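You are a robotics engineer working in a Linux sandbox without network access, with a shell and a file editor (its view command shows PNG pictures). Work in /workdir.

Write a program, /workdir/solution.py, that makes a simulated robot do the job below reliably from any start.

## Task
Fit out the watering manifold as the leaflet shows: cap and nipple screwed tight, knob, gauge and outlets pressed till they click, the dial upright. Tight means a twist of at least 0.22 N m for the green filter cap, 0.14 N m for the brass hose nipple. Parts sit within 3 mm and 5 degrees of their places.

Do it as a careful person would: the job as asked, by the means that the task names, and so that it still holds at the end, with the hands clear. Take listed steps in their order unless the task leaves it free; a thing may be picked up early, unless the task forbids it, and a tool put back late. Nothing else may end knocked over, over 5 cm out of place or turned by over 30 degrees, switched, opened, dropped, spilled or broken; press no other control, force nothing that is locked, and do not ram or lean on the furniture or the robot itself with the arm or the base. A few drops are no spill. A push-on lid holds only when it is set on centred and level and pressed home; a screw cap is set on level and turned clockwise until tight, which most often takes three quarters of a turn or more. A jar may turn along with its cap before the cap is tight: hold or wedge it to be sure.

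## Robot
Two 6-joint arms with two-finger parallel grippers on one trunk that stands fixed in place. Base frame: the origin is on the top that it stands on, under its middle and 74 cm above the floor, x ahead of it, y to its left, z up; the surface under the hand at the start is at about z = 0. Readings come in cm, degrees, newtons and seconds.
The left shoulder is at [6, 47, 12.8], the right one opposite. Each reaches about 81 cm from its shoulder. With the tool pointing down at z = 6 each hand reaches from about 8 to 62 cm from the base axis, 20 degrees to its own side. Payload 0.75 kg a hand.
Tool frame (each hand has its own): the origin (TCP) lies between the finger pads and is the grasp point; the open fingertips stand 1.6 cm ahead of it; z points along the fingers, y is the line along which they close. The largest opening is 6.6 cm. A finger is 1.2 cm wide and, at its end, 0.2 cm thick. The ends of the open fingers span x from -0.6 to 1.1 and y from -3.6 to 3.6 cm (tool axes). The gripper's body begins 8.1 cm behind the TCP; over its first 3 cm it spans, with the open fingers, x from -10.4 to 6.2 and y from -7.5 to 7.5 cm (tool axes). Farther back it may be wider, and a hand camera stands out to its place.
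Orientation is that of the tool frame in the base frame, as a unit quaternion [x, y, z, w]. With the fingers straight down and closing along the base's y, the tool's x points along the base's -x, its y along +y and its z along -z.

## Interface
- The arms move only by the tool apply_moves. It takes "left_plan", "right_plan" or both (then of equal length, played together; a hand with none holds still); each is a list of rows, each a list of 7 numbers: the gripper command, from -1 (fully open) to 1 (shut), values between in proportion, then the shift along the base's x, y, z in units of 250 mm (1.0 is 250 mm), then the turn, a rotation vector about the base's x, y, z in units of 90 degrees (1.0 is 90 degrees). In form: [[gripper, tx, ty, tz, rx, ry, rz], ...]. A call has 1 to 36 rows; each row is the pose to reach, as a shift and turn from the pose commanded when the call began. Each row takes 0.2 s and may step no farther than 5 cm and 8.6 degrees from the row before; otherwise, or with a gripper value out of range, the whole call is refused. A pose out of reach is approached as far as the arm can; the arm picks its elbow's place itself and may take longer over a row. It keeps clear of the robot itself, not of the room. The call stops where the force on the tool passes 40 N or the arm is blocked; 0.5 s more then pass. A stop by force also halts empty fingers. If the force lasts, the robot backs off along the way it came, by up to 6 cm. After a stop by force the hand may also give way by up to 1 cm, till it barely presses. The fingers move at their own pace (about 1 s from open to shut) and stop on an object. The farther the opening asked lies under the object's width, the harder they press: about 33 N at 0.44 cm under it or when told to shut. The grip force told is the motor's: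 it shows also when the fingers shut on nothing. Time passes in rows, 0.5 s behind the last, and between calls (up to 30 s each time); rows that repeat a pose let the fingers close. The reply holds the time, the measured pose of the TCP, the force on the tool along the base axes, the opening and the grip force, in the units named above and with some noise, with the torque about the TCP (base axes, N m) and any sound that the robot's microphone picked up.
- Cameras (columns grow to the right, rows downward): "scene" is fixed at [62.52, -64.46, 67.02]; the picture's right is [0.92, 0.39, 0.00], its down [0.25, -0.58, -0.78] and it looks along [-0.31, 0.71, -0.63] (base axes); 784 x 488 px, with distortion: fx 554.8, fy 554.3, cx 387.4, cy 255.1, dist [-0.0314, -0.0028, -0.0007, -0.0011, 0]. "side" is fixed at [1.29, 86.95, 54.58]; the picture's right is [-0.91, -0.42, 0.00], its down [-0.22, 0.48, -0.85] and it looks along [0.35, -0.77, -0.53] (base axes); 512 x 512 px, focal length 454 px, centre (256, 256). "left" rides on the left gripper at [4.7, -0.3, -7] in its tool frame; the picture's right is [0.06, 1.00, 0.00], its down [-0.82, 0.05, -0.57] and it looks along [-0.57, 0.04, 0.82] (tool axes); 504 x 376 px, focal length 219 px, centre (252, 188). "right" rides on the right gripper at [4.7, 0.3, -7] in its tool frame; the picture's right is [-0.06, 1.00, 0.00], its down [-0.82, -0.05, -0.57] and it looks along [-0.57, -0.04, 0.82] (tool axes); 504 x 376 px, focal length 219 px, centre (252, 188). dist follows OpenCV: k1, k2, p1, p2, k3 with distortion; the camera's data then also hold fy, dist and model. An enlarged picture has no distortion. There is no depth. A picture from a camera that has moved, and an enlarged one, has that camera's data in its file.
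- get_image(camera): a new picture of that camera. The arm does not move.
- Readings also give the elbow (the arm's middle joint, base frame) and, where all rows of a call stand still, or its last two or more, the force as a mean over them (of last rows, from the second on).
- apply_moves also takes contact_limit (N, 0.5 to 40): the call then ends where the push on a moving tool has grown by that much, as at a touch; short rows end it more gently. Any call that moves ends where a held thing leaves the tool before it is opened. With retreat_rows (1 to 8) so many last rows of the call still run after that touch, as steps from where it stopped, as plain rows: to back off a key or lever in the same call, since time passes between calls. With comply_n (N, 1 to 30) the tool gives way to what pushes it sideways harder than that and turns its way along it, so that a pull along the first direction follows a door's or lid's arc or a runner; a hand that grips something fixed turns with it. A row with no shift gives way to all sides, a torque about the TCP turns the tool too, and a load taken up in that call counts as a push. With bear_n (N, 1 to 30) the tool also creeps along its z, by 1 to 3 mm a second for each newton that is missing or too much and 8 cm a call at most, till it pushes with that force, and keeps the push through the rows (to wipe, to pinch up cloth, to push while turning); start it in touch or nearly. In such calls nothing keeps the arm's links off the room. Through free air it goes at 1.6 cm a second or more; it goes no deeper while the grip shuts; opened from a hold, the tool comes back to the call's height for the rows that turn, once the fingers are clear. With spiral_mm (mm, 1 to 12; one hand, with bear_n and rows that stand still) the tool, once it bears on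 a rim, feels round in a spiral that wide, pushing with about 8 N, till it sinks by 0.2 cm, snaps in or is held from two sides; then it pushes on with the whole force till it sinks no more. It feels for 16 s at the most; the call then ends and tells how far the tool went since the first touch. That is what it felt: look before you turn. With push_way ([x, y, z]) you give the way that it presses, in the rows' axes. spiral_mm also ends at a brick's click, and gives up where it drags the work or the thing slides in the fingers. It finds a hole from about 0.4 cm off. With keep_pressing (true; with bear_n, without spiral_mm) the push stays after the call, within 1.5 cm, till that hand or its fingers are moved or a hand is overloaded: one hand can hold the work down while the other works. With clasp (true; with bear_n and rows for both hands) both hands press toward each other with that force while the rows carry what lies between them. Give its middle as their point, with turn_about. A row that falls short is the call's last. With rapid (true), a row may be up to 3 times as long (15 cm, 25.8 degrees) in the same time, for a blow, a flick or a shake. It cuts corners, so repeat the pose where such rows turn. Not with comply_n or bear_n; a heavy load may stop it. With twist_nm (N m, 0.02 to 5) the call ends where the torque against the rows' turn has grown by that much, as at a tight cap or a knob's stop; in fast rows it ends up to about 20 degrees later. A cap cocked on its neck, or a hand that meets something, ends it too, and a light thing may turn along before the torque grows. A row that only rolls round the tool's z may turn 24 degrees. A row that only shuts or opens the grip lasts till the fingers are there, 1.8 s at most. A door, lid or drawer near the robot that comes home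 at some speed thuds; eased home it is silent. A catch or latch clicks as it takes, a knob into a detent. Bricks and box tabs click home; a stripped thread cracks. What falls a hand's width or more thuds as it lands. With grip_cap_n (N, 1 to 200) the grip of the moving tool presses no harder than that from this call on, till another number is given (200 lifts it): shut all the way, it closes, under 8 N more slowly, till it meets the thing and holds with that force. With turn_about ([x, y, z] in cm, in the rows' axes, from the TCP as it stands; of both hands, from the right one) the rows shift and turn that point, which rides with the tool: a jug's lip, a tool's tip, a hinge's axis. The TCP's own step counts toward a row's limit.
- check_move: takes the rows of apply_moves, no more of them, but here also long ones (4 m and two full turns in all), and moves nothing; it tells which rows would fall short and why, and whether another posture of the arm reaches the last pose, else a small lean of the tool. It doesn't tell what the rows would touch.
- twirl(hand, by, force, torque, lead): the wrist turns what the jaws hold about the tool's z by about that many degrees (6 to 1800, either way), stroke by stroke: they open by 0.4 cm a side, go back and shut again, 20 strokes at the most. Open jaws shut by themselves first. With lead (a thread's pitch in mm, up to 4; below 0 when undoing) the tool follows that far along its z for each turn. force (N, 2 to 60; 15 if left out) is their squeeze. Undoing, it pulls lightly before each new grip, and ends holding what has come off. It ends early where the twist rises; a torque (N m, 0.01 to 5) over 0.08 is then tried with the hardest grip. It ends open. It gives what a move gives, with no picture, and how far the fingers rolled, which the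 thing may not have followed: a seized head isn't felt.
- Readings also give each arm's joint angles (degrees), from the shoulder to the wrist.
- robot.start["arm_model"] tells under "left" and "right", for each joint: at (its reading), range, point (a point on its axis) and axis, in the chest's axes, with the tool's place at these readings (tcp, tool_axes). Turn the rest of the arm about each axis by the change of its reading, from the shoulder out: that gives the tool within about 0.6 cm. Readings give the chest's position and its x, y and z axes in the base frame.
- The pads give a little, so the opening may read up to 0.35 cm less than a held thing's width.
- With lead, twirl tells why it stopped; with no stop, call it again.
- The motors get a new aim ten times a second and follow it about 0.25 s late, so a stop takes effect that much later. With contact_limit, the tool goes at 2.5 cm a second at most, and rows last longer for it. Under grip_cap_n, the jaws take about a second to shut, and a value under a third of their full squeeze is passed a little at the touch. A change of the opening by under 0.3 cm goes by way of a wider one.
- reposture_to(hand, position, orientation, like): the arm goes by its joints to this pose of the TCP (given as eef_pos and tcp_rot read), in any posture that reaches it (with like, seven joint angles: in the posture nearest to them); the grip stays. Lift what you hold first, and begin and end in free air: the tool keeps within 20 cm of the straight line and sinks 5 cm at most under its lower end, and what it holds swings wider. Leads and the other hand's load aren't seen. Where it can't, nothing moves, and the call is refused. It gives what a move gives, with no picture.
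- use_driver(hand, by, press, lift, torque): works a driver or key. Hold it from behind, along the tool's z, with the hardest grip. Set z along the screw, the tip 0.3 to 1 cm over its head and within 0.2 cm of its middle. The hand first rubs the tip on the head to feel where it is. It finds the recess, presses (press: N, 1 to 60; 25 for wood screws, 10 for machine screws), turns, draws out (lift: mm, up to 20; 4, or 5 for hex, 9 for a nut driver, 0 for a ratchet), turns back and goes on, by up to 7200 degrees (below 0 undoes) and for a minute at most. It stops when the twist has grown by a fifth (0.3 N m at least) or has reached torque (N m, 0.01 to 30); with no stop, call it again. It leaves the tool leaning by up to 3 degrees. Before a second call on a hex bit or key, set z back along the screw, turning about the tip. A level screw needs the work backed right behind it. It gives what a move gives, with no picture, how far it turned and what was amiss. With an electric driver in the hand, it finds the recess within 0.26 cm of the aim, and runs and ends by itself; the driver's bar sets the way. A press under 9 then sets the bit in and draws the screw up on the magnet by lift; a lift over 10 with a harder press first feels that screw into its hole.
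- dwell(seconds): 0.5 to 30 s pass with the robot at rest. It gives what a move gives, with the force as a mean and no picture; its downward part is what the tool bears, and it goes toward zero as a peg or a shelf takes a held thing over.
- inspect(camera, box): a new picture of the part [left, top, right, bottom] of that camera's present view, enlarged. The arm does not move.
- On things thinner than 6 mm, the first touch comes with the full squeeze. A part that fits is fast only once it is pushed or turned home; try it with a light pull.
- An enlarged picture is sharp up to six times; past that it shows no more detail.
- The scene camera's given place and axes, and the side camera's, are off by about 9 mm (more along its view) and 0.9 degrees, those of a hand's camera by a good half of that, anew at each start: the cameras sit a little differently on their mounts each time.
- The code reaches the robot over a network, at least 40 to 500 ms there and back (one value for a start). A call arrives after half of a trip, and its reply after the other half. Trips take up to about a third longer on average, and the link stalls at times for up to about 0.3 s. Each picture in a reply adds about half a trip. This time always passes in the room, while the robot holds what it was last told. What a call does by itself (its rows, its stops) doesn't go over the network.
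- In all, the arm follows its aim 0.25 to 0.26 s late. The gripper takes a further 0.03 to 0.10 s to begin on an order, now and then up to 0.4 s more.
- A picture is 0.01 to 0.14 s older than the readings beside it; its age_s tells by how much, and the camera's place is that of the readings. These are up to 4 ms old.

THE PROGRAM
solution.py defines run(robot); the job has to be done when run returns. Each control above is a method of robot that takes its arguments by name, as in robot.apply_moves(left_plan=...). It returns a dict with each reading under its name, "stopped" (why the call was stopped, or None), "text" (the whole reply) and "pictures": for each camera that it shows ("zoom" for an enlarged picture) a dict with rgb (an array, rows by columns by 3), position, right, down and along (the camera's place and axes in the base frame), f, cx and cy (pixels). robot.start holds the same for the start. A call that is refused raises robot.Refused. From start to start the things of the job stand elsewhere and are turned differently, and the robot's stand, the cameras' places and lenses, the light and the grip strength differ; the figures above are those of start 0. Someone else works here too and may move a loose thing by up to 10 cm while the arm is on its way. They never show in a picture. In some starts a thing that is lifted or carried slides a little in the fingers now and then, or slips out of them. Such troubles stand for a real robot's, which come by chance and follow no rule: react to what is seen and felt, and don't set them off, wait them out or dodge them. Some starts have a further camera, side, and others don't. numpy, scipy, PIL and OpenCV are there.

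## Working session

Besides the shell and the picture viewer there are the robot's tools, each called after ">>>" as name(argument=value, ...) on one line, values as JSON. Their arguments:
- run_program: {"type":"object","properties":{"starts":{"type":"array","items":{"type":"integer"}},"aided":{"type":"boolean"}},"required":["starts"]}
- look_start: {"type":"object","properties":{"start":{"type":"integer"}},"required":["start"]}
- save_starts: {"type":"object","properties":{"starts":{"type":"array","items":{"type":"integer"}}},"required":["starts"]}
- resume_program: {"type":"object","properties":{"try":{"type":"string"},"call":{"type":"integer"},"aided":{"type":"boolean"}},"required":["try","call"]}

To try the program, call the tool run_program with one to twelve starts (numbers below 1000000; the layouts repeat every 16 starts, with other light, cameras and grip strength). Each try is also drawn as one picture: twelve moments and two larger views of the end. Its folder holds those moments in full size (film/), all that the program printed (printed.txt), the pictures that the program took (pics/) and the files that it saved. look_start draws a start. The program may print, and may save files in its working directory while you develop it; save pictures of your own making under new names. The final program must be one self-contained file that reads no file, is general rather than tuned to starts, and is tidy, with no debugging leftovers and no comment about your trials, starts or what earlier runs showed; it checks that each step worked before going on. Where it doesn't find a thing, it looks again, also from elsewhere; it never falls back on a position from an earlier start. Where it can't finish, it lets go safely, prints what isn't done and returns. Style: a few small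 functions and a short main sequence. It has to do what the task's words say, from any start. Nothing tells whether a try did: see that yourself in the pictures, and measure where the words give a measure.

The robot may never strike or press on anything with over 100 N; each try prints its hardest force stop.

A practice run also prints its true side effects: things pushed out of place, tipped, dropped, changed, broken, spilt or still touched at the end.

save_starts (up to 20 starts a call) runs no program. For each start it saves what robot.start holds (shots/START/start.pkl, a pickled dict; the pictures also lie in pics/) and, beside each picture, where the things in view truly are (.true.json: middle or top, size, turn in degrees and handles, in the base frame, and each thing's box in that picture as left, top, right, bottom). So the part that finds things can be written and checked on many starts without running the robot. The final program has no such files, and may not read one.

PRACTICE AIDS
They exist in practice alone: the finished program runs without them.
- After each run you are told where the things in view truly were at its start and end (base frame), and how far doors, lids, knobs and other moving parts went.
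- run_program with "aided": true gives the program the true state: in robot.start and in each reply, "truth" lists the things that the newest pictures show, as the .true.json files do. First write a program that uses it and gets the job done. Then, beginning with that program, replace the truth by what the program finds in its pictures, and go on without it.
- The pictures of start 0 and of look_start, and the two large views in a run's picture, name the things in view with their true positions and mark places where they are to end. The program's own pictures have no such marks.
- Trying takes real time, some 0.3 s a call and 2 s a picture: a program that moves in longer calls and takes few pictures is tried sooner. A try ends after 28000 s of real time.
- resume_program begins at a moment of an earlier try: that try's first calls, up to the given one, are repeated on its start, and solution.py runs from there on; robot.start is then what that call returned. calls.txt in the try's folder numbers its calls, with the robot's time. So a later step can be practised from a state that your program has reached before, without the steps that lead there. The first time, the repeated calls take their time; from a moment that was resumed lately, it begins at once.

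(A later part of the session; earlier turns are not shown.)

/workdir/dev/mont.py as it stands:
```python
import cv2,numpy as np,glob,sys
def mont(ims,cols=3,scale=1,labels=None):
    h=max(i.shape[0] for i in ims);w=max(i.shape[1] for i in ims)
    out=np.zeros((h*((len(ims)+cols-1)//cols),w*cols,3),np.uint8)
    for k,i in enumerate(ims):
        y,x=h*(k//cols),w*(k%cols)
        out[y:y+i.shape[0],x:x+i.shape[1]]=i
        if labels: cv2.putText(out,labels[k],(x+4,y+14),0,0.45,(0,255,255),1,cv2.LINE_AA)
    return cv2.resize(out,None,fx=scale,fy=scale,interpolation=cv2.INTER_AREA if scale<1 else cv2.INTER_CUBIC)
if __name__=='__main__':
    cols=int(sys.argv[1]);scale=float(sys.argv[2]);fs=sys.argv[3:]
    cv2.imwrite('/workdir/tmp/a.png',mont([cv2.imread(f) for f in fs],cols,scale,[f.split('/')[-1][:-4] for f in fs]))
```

```bash
cd /workdir/dev; cat src/f_room.py src/g_plan.py src/h_survey.py
```

```text
# ---------------------------------------------------------------- keeping clear

CELL, CORNER, GRID = .25, np.array([-20., -85.]), (420, 680)
MARGINS = (.25, .5, 1, 1.75)


def cells(points):
    """Row and column of the table's grid under each point."""
    index = np.clip((np.asarray(points)[..., :2] - CORNER) / CELL + .5, 0, np.array(GRID) - 1).astype(int)
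    return index[..., 0], index[..., 1]


def stamp(heights, points, radius, top):
    """Raise the height map to `top` within `radius` of the points' convex hull."""
    hull, area = cv2.convexHull(np.int32(np.c_[cells(points)][:, ::-1])), np.zeros(GRID, np.uint8)
    cv2.fillConvexPoly(area, hull, 1)
    cv2.polylines(area, [hull], True, 1, max(1, int(2 * radius / CELL + .5)))
    np.maximum(heights, area * np.float32(top), out=heights)


def surface(kind, frame=np.eye(4), count=16):
    """Points on the circles of a part's profile."""
    angles = np.linspace(0, 2 * np.pi, count, endpoint=False)
    return put(frame, [(r * x, r * y, z) for r, z in PROFILES[kind] for x, y in zip(np.cos(angles), np.sin(angles))])


def block_points(xs, ys, zs, spacing=1.3):
    """Points on the faces of a box."""
    ticks = [np.linspace(a, b, int((b - a) / spacing) + 2) for a, b in (xs, ys, zs)]
    points = np.array(list(product(*ticks)))
    return points[((points == points.min(0)) | (points == points.max(0))).any(1)]


HAND_BODY = np.vstack([block_points((-3.8, 3.8), (-7.7, 7.7), (-11, -7.7)), block_points((3, 6.5), (-2, 2), (-8, -5.3)),
                       block_points((-10.8, 6.5), (-4, 4), (-12, -7.7), 1.7),
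                       block_points((-4.5, 4.5), (-4.5, 4.5), (-23, -13), 3)])
FINGER_BODY = np.array([(-.11 - .35 * back + x * (1 + .55 * back), y * (.15 + .45 * back), 1.61 - back)
                        for back in (0, .5, 1, 1.7, 2.5, 3.5, 4.5, 6, 7.5) for x in (0, .5, 1) for y in (0, .5, 1)])


def hand_points(opening):
    return np.vstack([HAND_BODY, *both_fingers(FINGER_BODY, opening)])


class Room:
    """The heights of everything that the hands must keep off, widened by several margins."""

    def __init__(self, heights):
        kernels = [cv2.getStructuringElement(cv2.MORPH_ELLIPSE, (2 * int(m / CELL) + 1,) * 2) for m in MARGINS]
        self.heights, self.widened = heights, np.array([cv2.dilate(heights, kernel) for kernel in kernels])

    def clearance(self, points):
        """How many of the margins the points keep."""
        return int((self.widened[(slice(None), *cells(points))] <= points[:, 2]).all(1).sum())


def fixed_heights(arms, manifold, leaflets):
    """The robot, the manifold, the leaflets, the wall behind them, and the neighbours' things at both ends."""
    x, y = np.float32(CORNER[:, None, None] + CELL * np.indices(GRID))
    wall = min(leaflet[0, 3] for leaflet in leaflets) + LEAFLET_TO_WALL - 1
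    heights = np.select([x > wall, y > 61, y < -53], [99, 9, 10])
    for leaflet in leaflets:
        behind, beside = np.moveaxis(put(inv(leaflet), np.dstack([x, y, 0 * x]))[..., :2], 2, 0)
        slope = np.minimum((behind + 1) / LEAFLET_DEPTH, 1) * LEAFLET_TOP
        heights = np.float32(np.maximum(heights, slope * (abs(beside) < LEAFLET_HALF + .7)))
    stamp(heights, [(0, 0)], 5.5, 5)
    stamp(heights, [(0, 0), (-10, 0)], 4, 99)
    for arm in arms:
        for radius, top in ((10.8, 1), (7.5, 18)):
            stamp(heights, [arm.shoulder], radius, top)
    if manifold is not None:
        stamp(heights, put(manifold, list(product((-PLATE_X, PLATE_X), (-PLATE_Y, PLATE_Y), [0]))), 0, PLATE_TOP)
        for start, end, radius in PIPES:
            stamp(heights, put(manifold, [(*start, 0), (*end, 0)]), radius, PIPE_Z + radius)
        for profile, at in UPRIGHTS:
            for radius, top in profile[1:4:2]:
                stamp(heights, put(manifold, [(*at, 0)]), radius, top)
    return heights


def raised(arm, tool, height):
    """A reachable pose at `height`, as nearly over the given one as can be."""
    outward = unit((tool[:3, 3] - arm.shoulder) * [1, 1, 0])
    poses = [shifted(tool, max(height - tool[2, 3], 0) * Z + k * outward) for k in sorted(range(-20, 11), key=abs)]
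    return next((each for each in poses if arm.slack(each) > -radians(3)), tool)


def travel(arm, goal, room, load=np.zeros((0, 3))):
    """Move to a tool pose by whichever of several ways keeps the hand and its load clearest."""
    start, points = arm.tool, np.vstack([hand_points(max(arm.width, arm.opening)), load])

    def cost(way):
        tools = joint_path(arm, way, .4)
        crowding = np.array([len(MARGINS) - room.clearance(put(tool, points) - 1.5 * Z) for tool in tools])
        return (crowding ** 2).sum() + .05 * len(tools)

    middle = pose(tool_axes(0, 0), (30, 25 * arm.side, 24))
    ways = [[start, raised(arm, start, height), *via, raised(arm, goal, height), goal]
            for via in ([], [middle]) for height in (0, 15, 20, 26)]
    arm.demand(arm.follow(joint_path(arm, min(ways, key=cost))))
    if norm(arm.tool[:3, 3] - goal[:3, 3]) > 3:
        raise Trouble(f'the {arm.name} arm did not arrive')


# ---------------------------------------------------------------- choosing grasps

# For each part: the height of the grip point, the width there, and how far the fingertips reach below it.
GRIPS = {'ring': (.5, 4.6, .2), 'screen': (5.05, 2.42, .7), 'cap': (2.8, 4.7, 1.4), 'nipple': (1.1, 2.86, .65),
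         'knob': (2.55, 3, .55), 'gauge': (3, 4, .65), 'plug': (2.45, 1.6, .55), 'dripper': (2.4, 1.9, .5),
         'mister': (5.7, 1.54, .8)}
YAWS = radians(np.arange(0, 360, 15))
LEANS = radians([-35, -25, -12, 0, 10, 20, 30, 40, 46, 52])


class Part:
    """A part and where it is: the frame has its origin at the foot and z along the axis."""

    def __init__(self, kind, frame):
        self.kind, self.frame, self.shape, self.seated = kind, frame, SHAPES[kind], False
        self.radius, self.height = np.max(PROFILES[kind], axis=0)
        self.width = GRIPS[kind][1]

    @property
    def middle(self):
        return put(self.frame, self.height / 2 * Z)

    @property
    def points(self):
        return surface(self.kind, self.frame)

    @property
    def upright(self):
        return self.frame[2, 2] > np.cos(radians(6))

    def is_on(self, seat):
        return self.upright and norm((self.frame - seat)[:2, 3]) < .5 and abs(self.frame[2, 3] - seat[2, 3] - .3) < .7


def pad_point(down, depth):
    """The middle of the pad at `depth` above its lowest corner, for a direction `down` in the tool frame."""
    levels = PAD @ down
    lowest = levels.argmax()
    sides = (slice(None, lowest + 1), slice(None, lowest - 1, -1))
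    return np.mean([[np.interp(levels[lowest] - depth, levels[side], c) for c in PAD[side].T] for side in sides], axis=0)


def grasp_pose(part, yaw, lean):
    """The tool pose that takes the part with the fingers closing across its axis."""
    height, _, depth = GRIPS[part.kind]
    axis = part.frame[:3, 2]
    axes = tool_axes(yaw, lean)
    axes = turn(np.cross(axes[:, 1], unit(axes[:, 1] - (axes[:, 1] @ axis) * axis))) @ axes
    if abs(axis[2]) < .8 and part.kind != 'ring':
        depth = min(depth + .3, put(part.frame, height * Z)[2] - part.points[:, 2].min() - .25)
    pad = pad_point(-axes[2], max(depth, .2))
    if part.kind in TIGHT and lean == 0:
        pad[0] = 0
    return pose(axes, put(part.frame, height * Z) - axes @ pad)


def pose_cost(arm, tool, points, room):
    """How unwelcome a tool pose is, with the approach from above; infinite where it cannot be used."""
    slack = min(arm.slack(tool), arm.slack(shifted(tool, 4 * Z)) + radians(5)) if tool[2, 2] < -.5 else -1
    if slack < 0:
        return np.inf
    joints = arm.solve(tool)
    crowding = (np.inf, 4, 1.5, .4, 0)[room.clearance(put(tool, points))]
    posture = 6 * max(0, radians(20) - slack) + .25 * abs(joints[5] - joints[0]) + .3 * abs(joints[3])
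    return crowding + posture + 4 * (np.arcsin(-tool[2, 0]) - radians(8)) ** 2


def picks(arms, part, room, leans=LEANS):
    """The usable grasps of a part where it lies, cheapest first: (cost, arm, yaw, lean)."""
    axis, points = part.frame[:3, 2], hand_points(min(part.width + 1.3, 6.6))
    yaws = YAWS if abs(axis[2]) > .98 else np.arctan2(axis[1], axis[0]) + np.array([0, np.pi])
    found = [(pose_cost(arm, grasp_pose(part, yaw, lean), points, room), arm, yaw, lean)
             for arm, yaw, lean in product(arms, yaws, leans)]
    return sorted((grasp for grasp in found if grasp[0] < np.inf), key=itemgetter(0))


def best_goal(arm, part, held, goals, room):
    """Of the (cost, frame) that `goals` lists for a part held like this, the cheapest with the hand's cost added."""
    points, to_tool, best = hand_points(part.width + .8), inv(held), (np.inf, None)
    for cost, goal in goals(held):
        if cost < best[0]:
            best = min(best, (cost + pose_cost(arm, goal @ to_tool, points, room), goal), key=itemgetter(0))
    return best


def best_grasp(part, grasps, goals, room):
    """The least cost of bringing the part to one of the goals, and the grasp (arm, yaw, lean) that does it."""
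    least, best, tried = np.inf, None, set()
    for cost, arm, yaw, lean in grasps:
        held = inv(grasp_pose(part, yaw, lean)) @ part.frame
        alike = arm, lean, yaw * (part.kind == 'gauge' or not part.upright)
        if alike not in tried and cost < least:
            tried.add(alike)
            cost += best_goal(arm, part, held, goals, room)[0]
            if cost < least:
                least, best = cost, (arm, yaw, lean)
    return least, best


def seat_goals(part, seat):
    """The part on its seat, turned any way; but the gauge with its dial upright."""
    return lambda held: [(0, seat @ pose(turn(yaw * Z))) for yaw in (YAWS[:1] if part.kind == 'gauge' else YAWS)]


def rest_goals(part, room, taker):
    """The part on a free spot that both arms reach: upright if it can be, else lying with its head toward `taker`."""
    free = cv2.distanceTransform(np.uint8(room.heights == 0), cv2.DIST_L2, 3) * CELL
    spots = [np.array([x, y, 0.]) for x in range(13, 25) for y in range(-14, 15)]
    spot = max(spots, key=lambda spot: min(free[cells(spot)], 8) - .1 * norm(spot - (19, 4 * taker.side, 0)))
    tilts = {0: 8 * (part.kind == 'mister'), 90: 6, -90: 6}
    if part.kind in TIGHT or part.kind == 'ring':
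        tilts.update({10: 1, -10: 1, 20: 2.5, -20: 2.5})

    def goals(held):
        square = turn(np.arctan2(held[1, 0], held[1, 1]) * Z)
        for (tilt, cost), yaw in product(tilts.items(), YAWS):
            frame = pose(turn(yaw * Z) @ turn(radians(tilt) * Y) @ square)
            points = surface(part.kind, frame)
            place = spot - np.r_[points[:, :2].mean(0), points[:, 2].min()]
            yield cost + 3 * (abs(tilt) == 90) * (1 - frame[1, 2] * taker.side), shifted(frame, place)
    return goals


# ---------------------------------------------------------------- finding the parts

# Each colour's hue (degrees) and the contrast with its surroundings that counts as clear; white and dark have no hue.
COLOURS = {'red': (0, .4), 'orange': (-40, .2), 'yellow': (-82, .35), 'green': (-148, .2), 'blue': (125, .2),
           'white': (None, .12), 'dark': (None, -.25), 'wood': (-55, .15)}
COLOUR_OF = {'dripper': 'red', 'ring': 'orange', 'screen': 'yellow', 'nipple': 'yellow', 'cap': 'green', 'mister': 'blue',
             'gauge': 'white', 'plug': 'white', 'knob': 'dark'}
SUPPORTS = np.array([0, PLATE_TOP, BLOCK_TOP])
LEVELS = np.arange(.4, 6.5, .7)
VOXELS = np.stack(np.meshgrid(np.arange(0, 68, .5), np.arange(-64, 64, .5), LEVELS, indexing='ij'), -1, dtype=np.float32)


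def colour_maps(picture, table_tone, window=41):
    """For each pixel and colour, from 0 to 1, how clearly it has that colour and stands out from what is around."""
    mix = np.float32([[1 / 3, 1, 0], [1 / 3, -1, -1], [1 / 3, 0, 1]])
    own = (picture.tone - table_tone) @ mix - np.float32([0, .08, .09])
    around = (np.log(cv2.medianBlur(picture.rgb, window).astype(np.float32) + 20) - table_tone) @ mix - np.float32([0, .08, .09])
    hue, strength = np.arctan2(own[..., 2], own[..., 1]), np.hypot(own[..., 1], own[..., 2])
    maps = []
    for name, (degrees, clear) in COLOURS.items():
        if degrees is None:
            maps.append((own - around)[..., 0] / clear * (strength < .13))
        else:
            way = np.float32([0, np.cos(radians(degrees)), np.sin(radians(degrees))])
            maps.append((own - around * (name != 'wood')) @ way / clear * (np.cos(hue - radians(degrees)) > .9) * (strength > clear))
    return np.clip(np.dstack(maps) * 2 - 1, 0, 1)


def colour_votes(pictures, tones, fixtures):
    """For each voxel and colour, the share of the views that see that colour there."""
    points = VOXELS.reshape(-1, 3)
    votes, views = np.zeros((len(points), len(COLOURS)), np.float32), np.full(len(points), .3, np.float32)
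    for picture in pictures:
        picture.place()
        for hull in fixtures:
            picture.cover(hull)
        offsets = points - np.float32(picture.camera[:3, 3])
        distance = norm(offsets, axis=1)
        seen = np.nonzero((distance < 60) & (-offsets[:, 2] > .4 * distance))[0]
        seen = seen[picture.shows(points[seen])]
        column, row = np.int32(picture.project(points[seen])[0] + .5).T
        weight = np.minimum(35 / distance[seen], 1) ** 3
        votes[seen] += colour_maps(picture, tones[picture.arm])[row, column] * weight[:, None]
        views[seen] += weight
        picture.place()
    return dict(zip(COLOURS, (votes / views[:, None]).T.reshape(-1, *VOXELS.shape[:3])))


def likely_places(kind, votes):
    """Where the votes suggest a part of a kind, likeliest first: (score, middle of its coloured body)."""
    radius = np.max(PROFILES[kind], axis=0)[0]
    reach = np.hypot(*np.mgrid[-6:7, -6:7]) / 2
    stencil = np.float32((reach <= radius) & (reach >= (kind == 'ring') * 1.8))
    rim = np.float32((abs(reach - radius - .9) < .5) | (reach < (kind == 'ring') * 1.2))
    score = cv2.filter2D(votes ** 2, -1, stencil / stencil.sum() - .5 * rim / rim.sum())
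    top = score.max(2)
    peaks = np.argwhere((top == cv2.dilate(top, np.ones((7, 7)))) & (top > .05))
    places = []
    for i, j in peaks:
        near = np.s_[max(i - 5, 0):i + 6, max(j - 5, 0):j + 6]
        weights = np.maximum(score[near] - .6 * top[i, j], 0)[..., None]
        places.append((top[i, j], (VOXELS[near] * weights).sum((0, 1, 2)) / weights.sum()))
    return sorted(places, key=lambda item: -item[0])


def manifold_hulls(manifold):
    """Point sets whose convex hulls make up the manifold's pipework."""
    ring = np.array([(np.cos(a), np.sin(a), 0) for a in np.arange(8) * np.pi / 4])
    hulls = [np.vstack([ring * (profile[i][0] + .1) + (*at, z) for z in (PLATE_TOP, profile[i][1] + .1)])
             for profile, at in UPRIGHTS for i in (1, 3)]
    for start, end, radius in PIPES:
        across = ring @ np.array([np.cross(unit(np.r_[np.subtract(end, start), 0]), Z), Z, Z]) * (radius + .1)
        hulls.append(np.vstack([across + (*at, PIPE_Z) for at in (start, end)]))
    return [put(manifold, hull) for hull in hulls]


def block_heights(votes):
    """A height map of the wooden blocks, from the votes for their colour."""
    tops = cv2.morphologyEx(np.uint8(votes[..., abs(LEVELS - BLOCK_TOP).argmin()] > .5), cv2.MORPH_CLOSE, np.ones((5, 5)))
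    tops, heights = cv2.morphologyEx(tops, cv2.MORPH_OPEN, np.ones((9, 9))), np.zeros(GRID, np.float32)
    count, labels = cv2.connectedComponents(tops)
    for label in range(1, count):
        stamp(heights, VOXELS[labels == label, 0], .25, BLOCK_TOP)
    return heights


def table_tone(pictures):
    spots = VOXELS[24:90:3, 40:220:3, 0].reshape(-1, 3)
    return np.median(np.vstack([sample(p.tone, p.project(spots)[0][None])[0][p.shows(spots)] for p in pictures]), axis=0)


def nearest_views(pictures, place):
    """The five nearest pictures that show a place from above."""
    around = place + np.array([(2, 2, 0), (-2, 2, 0), (2, -2, 0), (-2, -2, 0), (0, 0, 2)])
    views = [p for p in pictures if p.shows(around).all() and unit(p.camera[:3, 3] - place)[2] > .5]
    return sorted(views, key=lambda picture: norm(picture.camera[:3, 3] - place))[:5]


def candidates(kind, votes, pictures, allowed):
    """The parts of a kind that the pictures suggest, taken as upright, each with a score for colour and outline."""
    places = []
    for score, place in likely_places(kind, votes):
        if allowed(place) and all(norm((place - other)[:2]) > 1.5 for _, other in places):
            places.append((score, place))
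    for score, place in places[:30 if kind == 'plug' else 8]:
        views = nearest_views(pictures, place)
        fits = [fit(SHAPES[kind], pose(place=(*place[:2], z)), views, (.5, .35, .2, .15), FREE_SHIFT) for z in SUPPORTS]
        frame, share, _ = max(fits, key=itemgetter(1))
        yield share + score / 2, Part(kind, frame)


def recognise(part, pictures):
    """Fit a part to close pictures: as it was thought to lie, or else with its axis any way. Returns the share."""
    def attempt(axes, swing):
        start = pose(axes, part.middle - axes[:, 2] * part.height / 2)
        return locate(part.shape, start, pictures, (swing,) * 3 + (1.5, 1.5, 1.2), 2000)[:2]

    found = [attempt(part.frame[:3, :3] @ turn(flip * X), .04) for flip in (0, np.pi)]
    if max(share for _, share in found) < .7:
        found += [attempt(turn(2.4 * k * Z) @ turn(np.arccos(1 - (k + .5) / 30) * Y), .22) for k in range(60)]
    frame, share, _ = fit(part.shape, max(found, key=itemgetter(1))[0], pictures, (.15, .1, .05, .05), (.1,) * 3 + (.3,) * 3)
    if part.kind in LAID_IN and frame[2, 2] < 0:
        frame = frame @ pose(turn(np.pi * X), part.height * Z)
    part.frame = frame
    return share


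FREE_SHIFT = (.001, .001, .001, .5, .5, .15)
DIAL = np.array([(x, y, 3.9) for x, y in product(np.arange(-1.8, 1.8, .04), repeat=2) if np.hypot(x, y) < 1.75])


def dial_turn(picture, frame):
    """The turn about a gauge's axis that points the frame's x to the top of the dial, told by its green and red arcs."""
    tone = sample(picture.tone, picture.project(put(frame, DIAL))[0][None])[0]
    redness = tone[:, 0] - tone[:, 1] - np.median(tone[:, 0] - tone[:, 1])
    green, red = redness < np.percentile(redness, 5) / 2, redness > np.percentile(redness, 97.5) / 2
    x, y, _ = DIAL[green].mean(0) - DIAL[red].mean(0)
    say('dial', np.hypot(x, y), np.degrees(np.arctan2(y, x)) - 39.3)  #dev
    if not abs(np.hypot(x, y) - 1.97) < .3:
        raise Trouble('the dial could not be read')
    return pose(turn((np.arctan2(y, x) - radians(39.3)) * Z))
```

```bash
cd /workdir/dev; cat src/i_bench.py src/j_work.py
```

```text
# ---------------------------------------------------------------- the work place

# Views of the manifold for the left arm (mirrored for the right): place along it, yaw, lean, distance.
MANIFOLD_VIEWS = ((0, 0, 20, 17), (0, -50, 25, 15), (3, -100, 0, 15), (10, -40, -10, 14), (5, 70, 10, 15))
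# Views of the table likewise: x, y, yaw, lean.
TABLE_VIEWS = ((16, 12, 0, -8), (20, 32, -40, -15), (31, 10, -90, 5), (34, 21, -90, 0), (34, 33, -90, 0), (34, 45, -90, 0),
               (32, 57, -90, 0), (45, 48, -20, 0), (47, 30, 0, 0))


class Bench:
    """The robot and all that it knows of its work place."""

    def __init__(self, robot):
        self.link = Link(robot)
        self.arms = [Arm(self.link, 'left'), Arm(self.link, 'right')]
        self.calibration = Calibration(self.arms)
        self.leaflets = [pose(place=(47.5, y, 0)) for y in (-63, -21, 21, 63)]  # kept off all along till they are seen
        self.clutter = np.zeros(GRID, np.float32)
        self.parts, self.doubts, self.hold, self.outdated = [], [], None, True
        self.random = np.random.default_rng(0)

    @property
    def manifold(self):
        return self.calibration.manifold

    def loose(self, kind=None):
        return [part for part in self.parts if not part.seated and kind in (None, part.kind)]

    def room(self, without=None, also=()):
        heights = np.maximum(fixed_heights(self.arms, self.manifold, self.leaflets), self.clutter)
        for part in (*self.parts, *also):
            if part is not without:
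                stamp(heights, part.points, 0, part.points[:, 2].max())
        return Room(heights)

    def park(self, arm):
        goal = pose(tool_axes(0, 0), (30, 50 * arm.side, 26))
        if norm(arm.tool[:3, 3] - goal[:3, 3]) > 8:
            travel(arm, goal, self.room())

    def go(self, arm, goal):
        """Move one arm, with the other one out of its way."""
        self.park(self.arms[arm.side > 0])
        if self.hold:
            travel(arm, goal, self.room(self.hold.part), surface(self.hold.part.kind, self.hold.held))
        else:
            travel(arm, goal, self.room())

    def close_up(self, arm, part, margin=4):
        picture = arm.look(part.middle, max(part.height, 2 * part.radius) + margin)
        picture.blockers = [(MANIFOLD, self.manifold)] + [
            (other.shape, other.frame) for other in self.parts if other is not part and norm(other.middle - part.middle) < 12]
        return picture

    def as_seen(self, arm, seat):
        """A frame on the manifold, corrected by where the arm's camera sees the manifold now."""
        picture = arm.look()
        picture.blockers = [(part.shape, part.frame) for part in self.parts if norm(part.middle - seat[:3, 3]) < 25]
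        frame, share, _ = fit(MANIFOLD, self.manifold, [picture], (.5, .3, .2, .1, .1), (.01,) * 3 + (.3,) * 3)
        if share < .6:
            frame, share, _ = locate(MANIFOLD, frame, [picture], (.03, .03, .03, 1, 1, 1))
        say('   manifold %.2f' % share, (frame @ inv(self.manifold) @ seat - seat)[:3, 3])  #dev
        if share < .4:
            raise Trouble('the manifold was not where it had been')
        return frame @ inv(self.manifold) @ seat


def calibrate(bench, arm):
    """Learn where an arm's hand and camera truly are from its fingers and from views of the manifold."""
    calibration = bench.calibration
    for x, y in ((30, 10), (27, 0), (33, 18), (25, 12)):
        bench.go(arm, pose(tool_axes(0, radians(12)), (x, y * arm.side, 28)))
        for opening in (3, 6.6):
            arm.grip(opening)
            calibration.note_fingers(arm.look(put(arm.tool, .8 * Z), opening + 1))
        pictures = [arm.look()]
        if bench.manifold is None:
            calibration.note_manifold(pictures[0], pose(place=(35, 4, 0)), (.09, .09, .3, 8, 15, 1.2), 30000)
        else:
            calibration.note_manifold(pictures[0], bench.manifold, (.09, .09, .2, 4, 4, 1.5), 15000)
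        if bench.manifold is None:
            continue
        for y, yaw, lean, distance in MANIFOLD_VIEWS:
            axes = tool_axes(radians(yaw * arm.side), radians(lean))
            goal = pose(axes, put(bench.manifold, (0, y * arm.side, 4)) - axes @ (1.5, 0, distance))
            inward = unit((arm.shoulder - goal[:3, 3]) * [1, 1, 0])
            bench.go(arm, next((shifted(goal, k * inward) for k in range(30)
                                if arm.slack(shifted(goal, k * inward)) > radians(5)), goal))
            pictures.append(arm.look())
            calibration.note_manifold(pictures[-1], bench.manifold, (.08, .08, .1, 2.5, 2.5, 1.5), 8000)
        for picture in pictures:
            if picture not in calibration.agreeing(arm):
                calibration.note_manifold(picture, bench.manifold, (.02, .02, .02, .6, .6, .6))
        say(arm.name, ' '.join('%.2f/%.1f' % (calibration.sightings[p][-1], norm(calibration.miss(p))) if p in calibration.sightings else '-' for p in pictures), len(calibration.fingers))  #dev
        _pk.dump((calibration.guess, calibration.values), open('cal.pkl', 'wb'))  #dev
        if len(calibration.agreeing(arm)) >= 4 and any(seen_by is arm for seen_by, _, _ in calibration.fingers):
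            return
    raise Trouble(f'the {arm.name} camera did not find the manifold')


def find_leaflets(bench, pictures):
    """Narrow the keep-out along the wall to the leaflet behind the manifold and its neighbour on the right."""
    found = []
    for y, span in ((bench.manifold[1, 3], 12), (-66, 8)):
        guess = pose(place=(52, y, 0))
        views = sorted(pictures, key=lambda picture: -picture.shows(put(guess, LEAFLET.creases[:, :3])).sum())[:8]
        found.append(locate(LEAFLET, guess, views, (0, 0, .08, 6, span, 0), 10000))
    say('leaflets', [(f[0][:2, 3], round(f[1], 2)) for f in found])  #dev
    if found[0][1] > .2:
        bench.leaflets = [found[0][0], found[1][0] if found[1][1] > .2 else pose(place=(found[0][0][0, 3] - 1, -60, 0))]


def view_table(bench):
    """Pictures of the whole table from both hands, each time from somewhat other places."""
    pictures, scatter = [], min(len(bench.doubts), 2)
    for arm in sorted(bench.arms, key=lambda arm: abs(arm.tool[1, 3])):
        arm.grip(6.6)
        for x, y, yaw, lean in TABLE_VIEWS:
            dx, dy, dyaw = bench.random.uniform(-1, 1, 3) * scatter * (1, 1.5, 8)
            bench.go(arm, pose(tool_axes(radians(yaw * arm.side + dyaw), radians(lean)), (x + dx, y * arm.side + dy, 28)))
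            pictures.append(arm.look())
    return pictures


def survey(bench):
    """Look the table over and note the likeliest place of each part that is still loose, and what else stands about."""
    pictures = view_table(bench)
    if len(bench.leaflets) > 2:
        find_leaflets(bench, pictures + list(bench.calibration.sightings))
    bench.parts = [part for part in bench.parts if part.seated]
    tones = {arm: table_tone([picture for picture in pictures if picture.arm is arm]) for arm in bench.arms}
    fixtures = manifold_hulls(bench.manifold) + [(part.points - part.middle) * 1.1 + part.middle for part in bench.parts]
    votes = colour_votes(pictures, tones, fixtures)
    taken = fixed_heights(bench.arms, None, bench.leaflets)
    wanted = Counter(kind for kind, _, _ in STEPS) - Counter(part.kind for part in bench.parts)
    found = [(score - .25 * sum(doubt.kind == kind and norm(doubt.middle - part.middle) < 2 for doubt in bench.doubts), part)
             for kind in wanted
             for score, part in candidates(kind, votes[COLOUR_OF[kind]], pictures, lambda place: taken[cells(place)] < 2)]
    bench.clutter = block_heights(votes['wood'])
    for score, part in sorted(found, key=itemgetter(0), reverse=True):
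        gap = min((norm(other.middle - part.middle) for other in bench.parts), default=99)
        if wanted[part.kind] > 0 and gap > 1.5:
            wanted[part.kind] -= 1
            bench.parts.append(part)
            say('  found', part.kind, part.frame[:3, 3], round(score, 2))  #dev
        elif part.kind == 'nipple' and score > .45 and gap > 5:
            stamp(bench.clutter, part.points, 0, part.height)
    bench.outdated = False


def viewpoints(bench, part):
    """An arm and two tool poses from which its camera sees a part closely and from different sides."""
    room, around, points, views = bench.room(), bench.room(part).heights, hand_points(6.6), []
    for arm, yaw, lean in product(bench.arms, YAWS[::2], radians([-20, 0, 15, 30])):
        axes = tool_axes(yaw, lean)
        tool = pose(axes, part.middle - (part.height / 2 + 6.5) * axes[:, 2])
        sight = np.linspace(part.middle, (tool @ arm.mount)[:3, 3], 30)
        cost = pose_cost(arm, tool, points, room) + (around[cells(sight)] > sight[:, 2] - 1).sum() / 4 - 3 * lean
        if cost < np.inf:
            views.append((cost, arm, tool, unit(sight[-1] - sight[0])))
    pairs = [(a[0] + b[0] + 10 * max(a[3] @ b[3] - .6, 0) + .3 * norm(a[1].solve(a[2]) - b[1].solve(b[2])), a[1], a[2], b[2])
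             for a, b in combinations(views, 2) if a[1] is b[1]]
    if not pairs:
        raise Trouble(f'a {part.kind} lies out of reach')
    pairs = sorted(pairs, key=itemgetter(0))[:1 + 10 * len(bench.doubts)]
    return pairs[bench.random.integers(len(pairs))][1:]


def study(bench, part):
    """Look at a part closely and settle just how it lies. If it is not there, the table is to be surveyed anew."""
    doubt, bench.outdated = Part(part.kind, part.frame), True
    bench.doubts.append(doubt)
    (arm, *tools), pictures = viewpoints(bench, part), []
    arm.opening = 6.6
    for tool in tools:
        bench.go(arm, tool)
        pictures.append(bench.close_up(arm, part, 5))
    share = recognise(part, pictures)
    say(' study', part.kind, arm.name, 'share %.2f' % share, part.frame[:3, 3], 'axis', part.frame[:3, 2], tr(part))  #dev
    if share < .55:
        part.frame = doubt.frame
        raise Trouble(f'the {part.kind} was not where it had been seen')
    if part.upright:
        part.frame = pose(place=part.frame[:3, 3])
    gaps = SUPPORTS - part.points[:, 2].min()
    part.frame = shifted(part.frame, min(gaps, key=abs) * (abs(gaps).min() < .35) * Z)
    if part.kind == 'gauge' and part.upright:
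        part.frame = part.frame @ dial_turn(pictures[-1], fit(part.shape, part.frame, pictures[-1:], (.3, .1), FREE_SHIFT)[0])
    bench.doubts.pop()
    bench.outdated = False


# ---------------------------------------------------------------- handling a part

FINGERTIP = np.array([.4, 0, 1.3])


class Hold:
    """A part in a hand; `held` is the part's frame in the tool frame."""

    def __init__(self, bench, arm, part):
        self.bench, self.arm, self.part = bench, arm, part
        self.held = inv(arm.tool) @ part.frame
        self.held[1, 3] -= put(self.held, GRIPS[part.kind][0] * Z)[1]

    @property
    def frame(self):
        return self.arm.tool @ self.held

    def tool_at(self, goal, height=0):
        return shifted(goal, height * Z) @ inv(self.held)

    def height_over(self, goal):
        return self.frame[2, 3] - goal[2, 3]

    def measure(self):
        """See how the part sits in the fingers; returns whether it has slid."""
        part = self.part
        part.frame = self.frame
        picture = self.bench.close_up(self.arm, part)
        axes = picture.tool[:3, :3]
        frame, share, _ = fit(part.shape, part.frame, [picture], (.3, .2, .1, .05), (.02, .03, .02, .3, .2, .3), axes)
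        other, better, _ = locate(part.shape, part.frame, [picture], (.04, .4, .04, 1.2, .15, 1.2), 3000, axes)
        slid = better > share + .08
        if slid:
            frame, share, _ = fit(part.shape, other, [picture], (.2, .1, .05), (.05, .1, .05, .3, .2, .3), axes)
        say('   held %.2f %.2f' % (share, better), 'SLID' * int(slid), np.degrees(step_between(self.held, inv(picture.tool) @ frame)[:3]), step_between(self.held, inv(picture.tool) @ frame)[3:], 'w', self.arm.width, tr(part))  #dev
        if share < .4:
            raise Trouble(f'the {part.kind} was not seen in the fingers')
        if part.kind == 'gauge' and part.upright:
            frame = frame @ dial_turn(picture, frame)
        part.frame, self.held = frame, inv(picture.tool) @ frame
        return slid

    def release(self):
        self.part.frame = self.frame
        self.arm.grip(self.part.width + .8)
        self.bench.hold = None
        self.arm.sink(-self.part.height + GRIPS[self.part.kind][0] - 3.5, 1)


def pick(bench, part, arm, yaw, lean):
    """Come down over a part, check its place once more, and grip it."""
    grasp = grasp_pose(part, yaw, lean)
    over = part.points[:, 2].max() - put(grasp, PAD)[:, 2].min() + .6
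    arm.opening = min(part.width + 1.3, 6.6)
    bench.go(arm, shifted(grasp, (over + 3.5) * Z))
    arm.ease(shifted(grasp, (over + 1.2) * Z), FINGERTIP)
    frame, share, _ = locate(part.shape, part.frame, [bench.close_up(arm, part)], (.003, .003, .003, 1, 1, .15))
    say(' pick', arm.name, np.degrees([yaw, lean]), 'share %.2f' % share, (frame - part.frame)[:3, 3], 'call', len(LOG), 't', bench.link.reading['time_s'])  #dev
    if share < .5:
        raise Trouble(f'the {part.kind} had been moved')
    part.frame = frame
    grasp = grasp_pose(part, yaw, lean)
    arm.settle(shifted(grasp, over * Z), FINGERTIP, .12)
    for _ in range(2):
        depth = (put(arm.tool, FINGERTIP) - put(grasp, FINGERTIP))[2]
        if depth > .08:
            arm.demand(arm.sink(depth))
    if part.kind == 'ring' and part.upright:
        arm.bear(3, 4)
    say('  at', put(arm.tool, FINGERTIP) - put(grasp, FINGERTIP))  #dev
    arm.grip(0)
    say('  width', arm.width, tr(part))  #dev
    if abs(arm.width - part.width + .1) > .45:
        arm.grip(part.width + 1.3)
        raise Trouble(f'the {part.kind} was not gripped')
    bench.hold = Hold(bench, arm, part)
    return bench.hold


def carry(hold, goals, clear):
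    """Lift the part and bring it over the best of the goals, `clear` and 3 cm above it; returns that goal."""
    bench, arm, part = hold.bench, hold.arm, hold.part
    room = bench.room(part)
    beside = room.widened[-1][cells(surface(part.kind, hold.frame))].max()
    arm.demand(arm.sink(-np.clip(min(beside, 9) + 1 - hold.frame[2, 3], 3, 8), 1))
    for _ in range(3):
        cost, goal = best_goal(arm, part, hold.held, goals, room)
        if goal is None:
            break
        bench.go(arm, hold.tool_at(goal, clear + 3))
        if not hold.measure():
            return goal
    raise Trouble(f'the {part.kind} sat too badly in the fingers')


def set_down(hold):
    """Put the held part on a free spot in the middle of the table."""
    arm, part = hold.arm, hold.part
    goal = carry(hold, rest_goals(part, hold.bench.room(part), taker(hold.bench, part)), 1)
    say(' set down', goal[:3, 3], goal[:3, 2])  #dev
    arm.ease(hold.tool_at(goal, 1), hold.held[:3, 3])
    for _ in range(2):
        height = surface(part.kind, hold.frame)[:, 2].min()
        if height > .05:
            arm.sink(height + .1, .3)
    hold.release()


def taker(bench, part):
    """The arm that is nearer to where a part belongs."""
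    place = next(place for kind, place, _ in STEPS if kind == part.kind)
    return bench.arms[int(put(bench.manifold, place)[1] < 0)]


def line_up(hold, goal, clear):
    """Bring the part's foot just over its socket, by eye; returns the goal as the camera sees it from there."""
    arm, seen = hold.arm, goal
    arm.ease(hold.tool_at(goal, clear + 1.5), hold.held[:3, 3])
    for _ in range(4):
        hold.measure()
        seen = hold.bench.as_seen(arm, goal)
        miss = step_between(hold.frame, shifted(seen, (clear + .5) * Z))
        say('  miss', np.degrees(miss[:3]), miss[3:])  #dev
        if norm(miss[3:5]) < .1 and abs(miss[5]) < .4 and norm(miss[:3]) < radians(2):
            break
        arm.ease(hold.tool_at(seen, clear + .5), hold.held[:3, 3])
        arm.settle(hold.tool_at(seen, clear + .5), hold.held[:3, 3])
    return seen


def insert(hold, goal, mouth, clear):
    """Line the part up and feel it into its socket, as far as it goes with a light push."""
    arm, kind = hold.arm, hold.part.kind
    for _ in range(3):
        seen = line_up(hold, goal, clear)
        if kind == 'ring':
            arm.sink(hold.height_over(seen) - .1, .3)
        else:
            arm.sink(max(hold.height_over(seen) - mouth - .5, 0))
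            arm.bear(4, 14 if kind == 'screen' else 7)
            say('  bear4 %.2f' % hold.height_over(seen), arm.link.clicks, tr(hold.part))  #dev
            if hold.height_over(seen) > mouth - .35:
                arm.bear(6, spiral_mm=3)
                if kind == 'screen':
                    arm.bear(4, 14)
        say('  in %.2f' % hold.height_over(seen), arm.link.clicks, tr(hold.part))  #dev
        if hold.height_over(seen) < mouth - .3:
            return seen
        arm.demand(arm.sink(hold.height_over(seen) - clear - 3, 1))
    raise Trouble(f'the {kind} did not enter its socket')


def press_home(hold, seat, clicks):
    """Press harder and harder till the part clicks."""
    for force in (8, 11, 15, 20, 25):
        if hold.arm.link.clicks > clicks:
            return
        hold.arm.bear(force)
        say('  press', force, '%.2f' % hold.height_over(seat), hold.arm.link.clicks, tr(hold.part))  #dev


def screw_tight(hold):
    """Turn the part clockwise till a fresh grip meets half as much twist again as the task asks."""
    arm, kind = hold.arm, hold.part.kind
    for _ in range(8):
        reply = arm.link.call('twirl', hand=arm.name, by=1440, force=15, torque=1.5 * TIGHT[kind], lead=2)
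        say('  twirl', reply['fingers rolled'], reply['strokes'], [l for l in reply['text'].split('\n') if l.startswith('stopped')], arm.tool[:3, 3], tr(hold.part))  #dev
        if 'rose to the torque' in reply['text'] and reply['fingers rolled'] < 30:
            return
    raise Trouble(f'the {kind} did not get tight')


def check_seated(bench, arm, part, seat):
    """Make sure by eye that the part is all the way on its seat."""
    part.frame = seat
    seen = bench.as_seen(arm, seat)
    picture = bench.close_up(arm, part)
    frame, share, _ = locate(part.shape, seen, [picture], (.02, .02, .001, .03, .03, 1.2), 1000)
    say('  seated? share %.2f' % share, (frame - seen)[:3, 3], tr(part))  #dev
    if part.kind == 'gauge' and share > .5:  #dev
        say('  dial off', np.degrees(step_between(seen, frame @ dial_turn(picture, frame))[:3]))  #dev
    if share < .5 or abs(frame[2, 3] - seen[2, 3]) > .28:
        raise Trouble(f'the {part.kind} is not on its seat')
    part.seated = True


# ---------------------------------------------------------------- the job

def plan(bench, part, seat):
    """A grasp for a part, and whether it takes the part to the seat or only to a better place on the table."""
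    room, level = bench.room(part), part.kind in (*TIGHT, 'ring')
    grasps = picks(bench.arms, part, room)
    cost, grasp = np.inf, None
    if seat is not None and (part.upright or not (level or part.kind == 'gauge')):
        cost, grasp = best_grasp(part, [g for g in grasps if g[3] == 0 or not level], seat_goals(part, seat), room)
    if cost > 7:
        detour, other = best_grasp(part, grasps, rest_goals(part, room, taker(bench, part)), room)
        say(' plan direct %.1f relay %.1f' % (cost, detour), len(grasps))  #dev
        if detour + 5 < cost:
            return other, False
    if grasp is None:
        raise Trouble(f'no way was found to take a {part.kind}')
    return grasp, True


def clear_way(bench, kind, seat):
    """Move off those loose parts that the fingers could not get at once this seat is taken."""
    for part in bench.loose():
        if part.kind != kind and norm((part.frame - seat)[:2, 3]) < 8:
            now, then = (min([g[0] for g in picks(bench.arms, part, bench.room(part, also))], default=99)
                         for also in ((), [Part(kind, seat)]))
            if then > now + 2:
                say(' clear', part.kind, now, then)  #dev
                study(bench, part)
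                set_down(pick(bench, part, *plan(bench, part, None)[0]))


def attempt(bench, kind, place, mouth):
    """One go at a step of the leaflet; returns whether the step is done."""
    if bench.outdated or not bench.loose(kind):
        survey(bench)
    if not bench.loose(kind):
        raise Trouble(f'no {kind} was found')
    seat = bench.manifold @ pose(place=place)
    clear_way(bench, kind, seat)
    part = min(bench.loose(kind), key=lambda part: (not part.is_on(seat), abs(part.frame[0, 3] - bench.manifold[0, 3])))
    study(bench, part)
    grasp, direct = plan(bench, part, seat)
    in_place, clicks = part.is_on(seat) and kind not in LAID_IN, bench.link.clicks
    hold = pick(bench, part, *grasp)
    if not direct:
        set_down(hold)
        return False
    if not in_place:
        clear = max(mouth, bench.room(part).heights[cells(seat[:3, 3])]) - place[2]
        seat_seen = insert(hold, carry(hold, seat_goals(part, seat), clear), mouth - place[2], clear)
    if kind in TIGHT:
        screw_tight(hold)
    elif kind not in LAID_IN:
        press_home(hold, seat, clicks)
    hold.release()
    check_seated(bench, hold.arm, part, seat)
    return True


def let_go(bench):
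    """After a mishap: put down what is still held, and raise the hands."""
    hold = bench.hold
    if hold and hold.arm.width < .5 * hold.part.width:
        bench.parts.remove(hold.part)
        bench.hold, bench.outdated = None, True
    elif hold:
        try:
            set_down(hold)
        except Trouble:
            if hold.arm.width > .5 * hold.part.width:
                hold.arm.sink(hold.arm.tool[2, 3], contact_limit=6)
            hold.release()
            bench.outdated = True
    for arm in bench.arms:
        arm.sink(-np.clip(14 - arm.tool[2, 3], 0, 6), 1)


def do_step(bench, step):
    """Try a step till it is done; returns whether it is."""
    for _ in range(10):
        say('\n==', step[0], 'call', len(LOG), 't', bench.link.reading['time_s'])  #dev
        try:
            if attempt(bench, *step):
                return True
        except Trouble as trouble:
            print(f'{step[0]}: {trouble}')
            say('TROUBLE', trouble, 'call', len(LOG))  #dev
            let_go(bench)
    return False


def run(robot):
    bench, undone = Bench(robot), list(STEPS)
    try:
        for arm in bench.arms:
            calibrate(bench, arm)
        for step in STEPS:
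            if not (step in FILTER_STEPS and step != undone[0]) and do_step(bench, step):
                undone.remove(step)
        for arm in bench.arms:
            bench.park(arm)
    except Trouble as trouble:
        print(f'Stopped: {trouble}')
    print('Not done: ' + ', '.join(kind for kind, _, _ in undone) if undone else 'The manifold is fitted out.')
```

```bash
cd /workdir/dev; cat devlog.py replay.py; ls; ls ../runs; cat w3.py
```

```text
# ---- development wrapper (not part of the final program)
import pickle as _pk, time as _tm, traceback as _tb
LOG = []
def say(*a):
    print(*a, file=open('say.txt', 'a'))
def tr(part):
    for _, _, r, _ in LOG[::-1][:3]:
        T = [t for t in r.get('truth') or [] if t['name'].endswith(part.kind)]
        if T:
            t = min(T, key=lambda t: norm(np.array(t['centre'][:2]) - part.middle[:2]))
            return 'T%s tilt %s yaw %s z%s' % (t['centre'][:2], t['tilt'], t['yaw'], t['foot_top_z'])
    return ''
_call = Link.call
def _logged(self, name, **k):
    r = _call(self, name, **k)
    LOG.append((name, k, {a: b for a, b in r.items() if a != 'pictures'}, {c: {a: b for a, b in p.items() if a != 'rgb'} for c, p in r.get('pictures', {}).items()}))
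    if r.get('stopped') and name == 'apply_moves' and 'spiral_mm' not in k: say('   STOP', r['stopped'], 'call', len(LOG))
    if r.get('heard') and 'snap' not in str(r['heard']): say('   HEARD', r['heard'])
    return r
Link.call = _logged
_run = run
def run(robot):
    np.set_printoptions(precision=2, suppress=True, linewidth=200, legacy='1.25')
    LOG.append(('start', {}, {a: v for a, v in robot.start.items() if a != 'pictures'}, {c: {a: b for a, b in p.items() if a != 'rgb'} for c, p in robot.start['pictures'].items()}))
    t = _tm.time()
    try:
        _run(robot)
    except Exception:
        print(_tb.format_exc())
    finally:
        _pk.dump(LOG, open('log.pkl', 'wb'))
        print('calls', len(LOG), 'real', round(_tm.time() - t), 'cpu', round(_tm.process_time()))
def _safe(f):
    try: f()
    except Exception as e: say('LOGFAIL', repr(e))
import os;os.environ['OMP_NUM_THREADS']='1'
from lib import *
import pickle,json,glob,time
from mont import mont
np.set_printoptions(precision=2,suppress=True,linewidth=200)
class Run:
    """pictures of an earlier try, placed by its last calibration"""
    def __init__(s,d):
        s.d=d=d if '/' in d else '/workdir/runs/'+d
        s.L=pickle.load(open(d+'/log.pkl','rb'));fs=sorted(f for f in glob.glob(d+'/pics/*.png') if '/000_' not in f)
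        class R: pass
        r=R();r.start=dict(s.L[0][2]);r.start['pictures']={c:dict(p,rgb=np.zeros((376,504,3),np.uint8)) for c,p in s.L[0][3].items()}
        s.link=Link(r);s.arms=[Arm(s.link,'left'),Arm(s.link,'right')];s.cal=Calibration(s.arms)
        if os.path.exists(d+'/cal.pkl'):
            s.cal.guess,s.cal.values=pickle.load(open(d+'/cal.pkl','rb'));s.cal.adopt(s.cal.values)
        s.items=[];read=r.start;k=0
        for n,(name,kw,rep,pics) in enumerate(s.L[1:]):
            if 'left_eef_pos' in rep: read=rep
            for c,p in pics.items():
                s.items.append((fs[k] if k<len(fs) else None,kw.get('camera'),c,p,read,rep.get('truth'),n+1));k+=1
    def pic(s,i):
        f,cam,c,p,read,truth,n=s.items[i];s.link.reading=read
        P=Picture(dict(p,rgb=cv2.imread(f)[...,::-1].copy()),s.arms[cam=='right']);P.file=f;P.truth=truth;P.kind=c;P.call=n;return P
    def find(s,num): return s.pic([i for i,t in enumerate(s.items) if f'/{num:03d}_' in t[0]][0])
def draw(pic,items,z=2,mask=False):
    im=cv2.resize(pic.rgb[...,::-1],None,fx=z,fy=z,interpolation=cv2.INTER_CUBIC)
    for shape,W in items:
        for u in pic.project(put(W,shape.edges(pic,W)[0]))[0]: cv2.circle(im,tuple(np.round(((u+.5)*z-.5)*16).astype(int)),10,(255,0,255),-1,cv2.LINE_AA,4)
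    if mask: cv2.polylines(im,[c*z for c in cv2.findContours(pic.covered,cv2.RETR_LIST,cv2.CHAIN_APPROX_SIMPLE)[0]],True,(0,255,255))
    return im
def show(ims,cols=3,scale=1,labels=None): cv2.imwrite('/workdir/tmp/a.png',mont(ims,cols,scale,labels))
SURVEYS=sorted(glob.glob('/workdir/runs/017_*')+glob.glob('/workdir/runs/018_*'),key=lambda d:int(d.split('start')[1])%16)
def things(R):
    seen={}
    for _,_,r,_ in R.L:
        for t in r.get('truth') or []: seen[(t['name'],round(t['centre'][0]),round(t['centre'][1]))]=t
    return list(seen.values())
def tkind(t):
    k=t['name'].split()[-1]
    return k if k in PROFILES else None
def tframe(t): return pose(turn(radians(t['yaw'])*Z),(*t['centre'][:2],t['foot_top_z'][0]))
def wides(R): return [R.pic(i) for i,t in enumerate(R.items) if t[2]!='zoom']
__pycache__
ba.py
base0.py
build.sh
devhead.py
devlog.py
e1.py
e2.py
e3.py
fing.py
kin0.py
lib.py
man.py
mont.py
parts0.py
replay.py
src
src_old
t1.py
t2.py
t3.py
t4.py
t5.py
t6.py
t7.py
t8.py
t9.py
u1.py
u10.py
u11.py
u12.py
u2.py
u3.py
u4.py
u5.py
u6.py
u7.py
u8.py
u9.py
v1.py
v2.py
v3.py
v4.py
v5.py
v6.py
v7.py
v8.py
v9.py
vis0.py
w1.py
w2.py
w3.py
w4.py
w5.py
w6.py
x1.py
x2.py
x3.py
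x4.py
x5.py
002_start0
003_start0
004_start0
005_start0
005_start1
005_start2
006_start0
006_start10
006_start13
006_start2
007_start0
007_start13
007_start2
008_start0
008_start1
008_start10
008_start15
008_start3
008_start5
009_start3
009_start4
010_start3
010_start4
011_start12
011_start3
011_start6
011_start7
011_start8
011_start9
014_start12
015_start12
016_start12
017_start20
017_start27
017_start32
017_start33
017_start34
017_start35
017_start37
017_start38
017_start39
017_start40
017_start41
017_start42
018_start15
018_start28
018_start29
018_start46
019_start0
019_start10
019_start13
019_start2
019_start5
019_start7
020_start13
020_start2
from replay import *
import sys
def world(R,T):
    lf=[t for t in T if t['name']=='manifold leaflet'][0]['centre']
    L=[pose(place=(lf[0]-9.65,lf[1],0)),pose(place=(lf[0]-9.65,-66,0))]
    base=fixed_heights(R.arms,R.cal.manifold@pose(place=(0,0,-R.cal.manifold[2,3])),L)
    for t in T:
        if not tkind(t) and 'leaflet' not in t['name']:
            c=put(pose(turn(radians(t['yaw'])*Z),(*t['centre'][:2],0)),list(product((-t['size'][0]/2,t['size'][0]/2),(-t['size'][1]/2,t['size'][1]/2),[0])))
            stamp(base,c,.3,t['size'][2])
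    return base
def room(base,parts,without):
    h=base.copy()
    for p in parts:
        if p is not without: stamp(h,p.points,0,p.points[:,2].max())
    return Room(h)
if __name__=='__main__':
  for d in SURVEYS:
    R=Run(d); T=things(R); base=world(R,T); t0=time.time()
    M=R.cal.manifold@pose(place=(0,0,-R.cal.manifold[2,3]))
    parts=[Part(tkind(t),tframe(t)) for t in T if tkind(t)]
    out=[]
    for kind,at,mouth in STEPS:
        seat=M@pose(place=at)
        C=[p for p in parts if p.kind==kind and not p.seated]
        G=[(p,picks(R.arms,p,room(base,parts,p),[0] if kind in TIGHT or kind=='ring' else LEANS)) for p in C]
        p,g=max(G,key=lambda e:e[1][0][0] if e[1] else -1); rm=room(base,parts,p)
        b=best_grasp(p,g,seat_goals(p,seat),rm)
        if b:
            held=inv(grasp_pose(p,*b[1:]))@p.frame
            c1=[x[0] for x in g if x[1:]==b][0]; c2=best_goal(b[0],p,held,seat_goals(p,seat),rm)[0]
            if c1>1.4 or c2>2.2: out.append('%s %s %.1f+%.1f l%d'%(kind,b[0].name[0],c1,c2,np.degrees(b[2]).round()))
        else:
            g=picks(R.arms,p,rm); b=best_grasp(p,g,rest_goals(p,rm,R.arms[int(seat[1,3]<0)]),rm)
            out.append('%s RELAY(%d grasps, %s)'%(kind,len(g),b and (b[0].name,np.degrees(b[2]).round())))
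        p.frame=seat;p.seated=True
    print(int(d[-2:])%16,'; '.join(out),round(time.time()-t0),flush=True)
```

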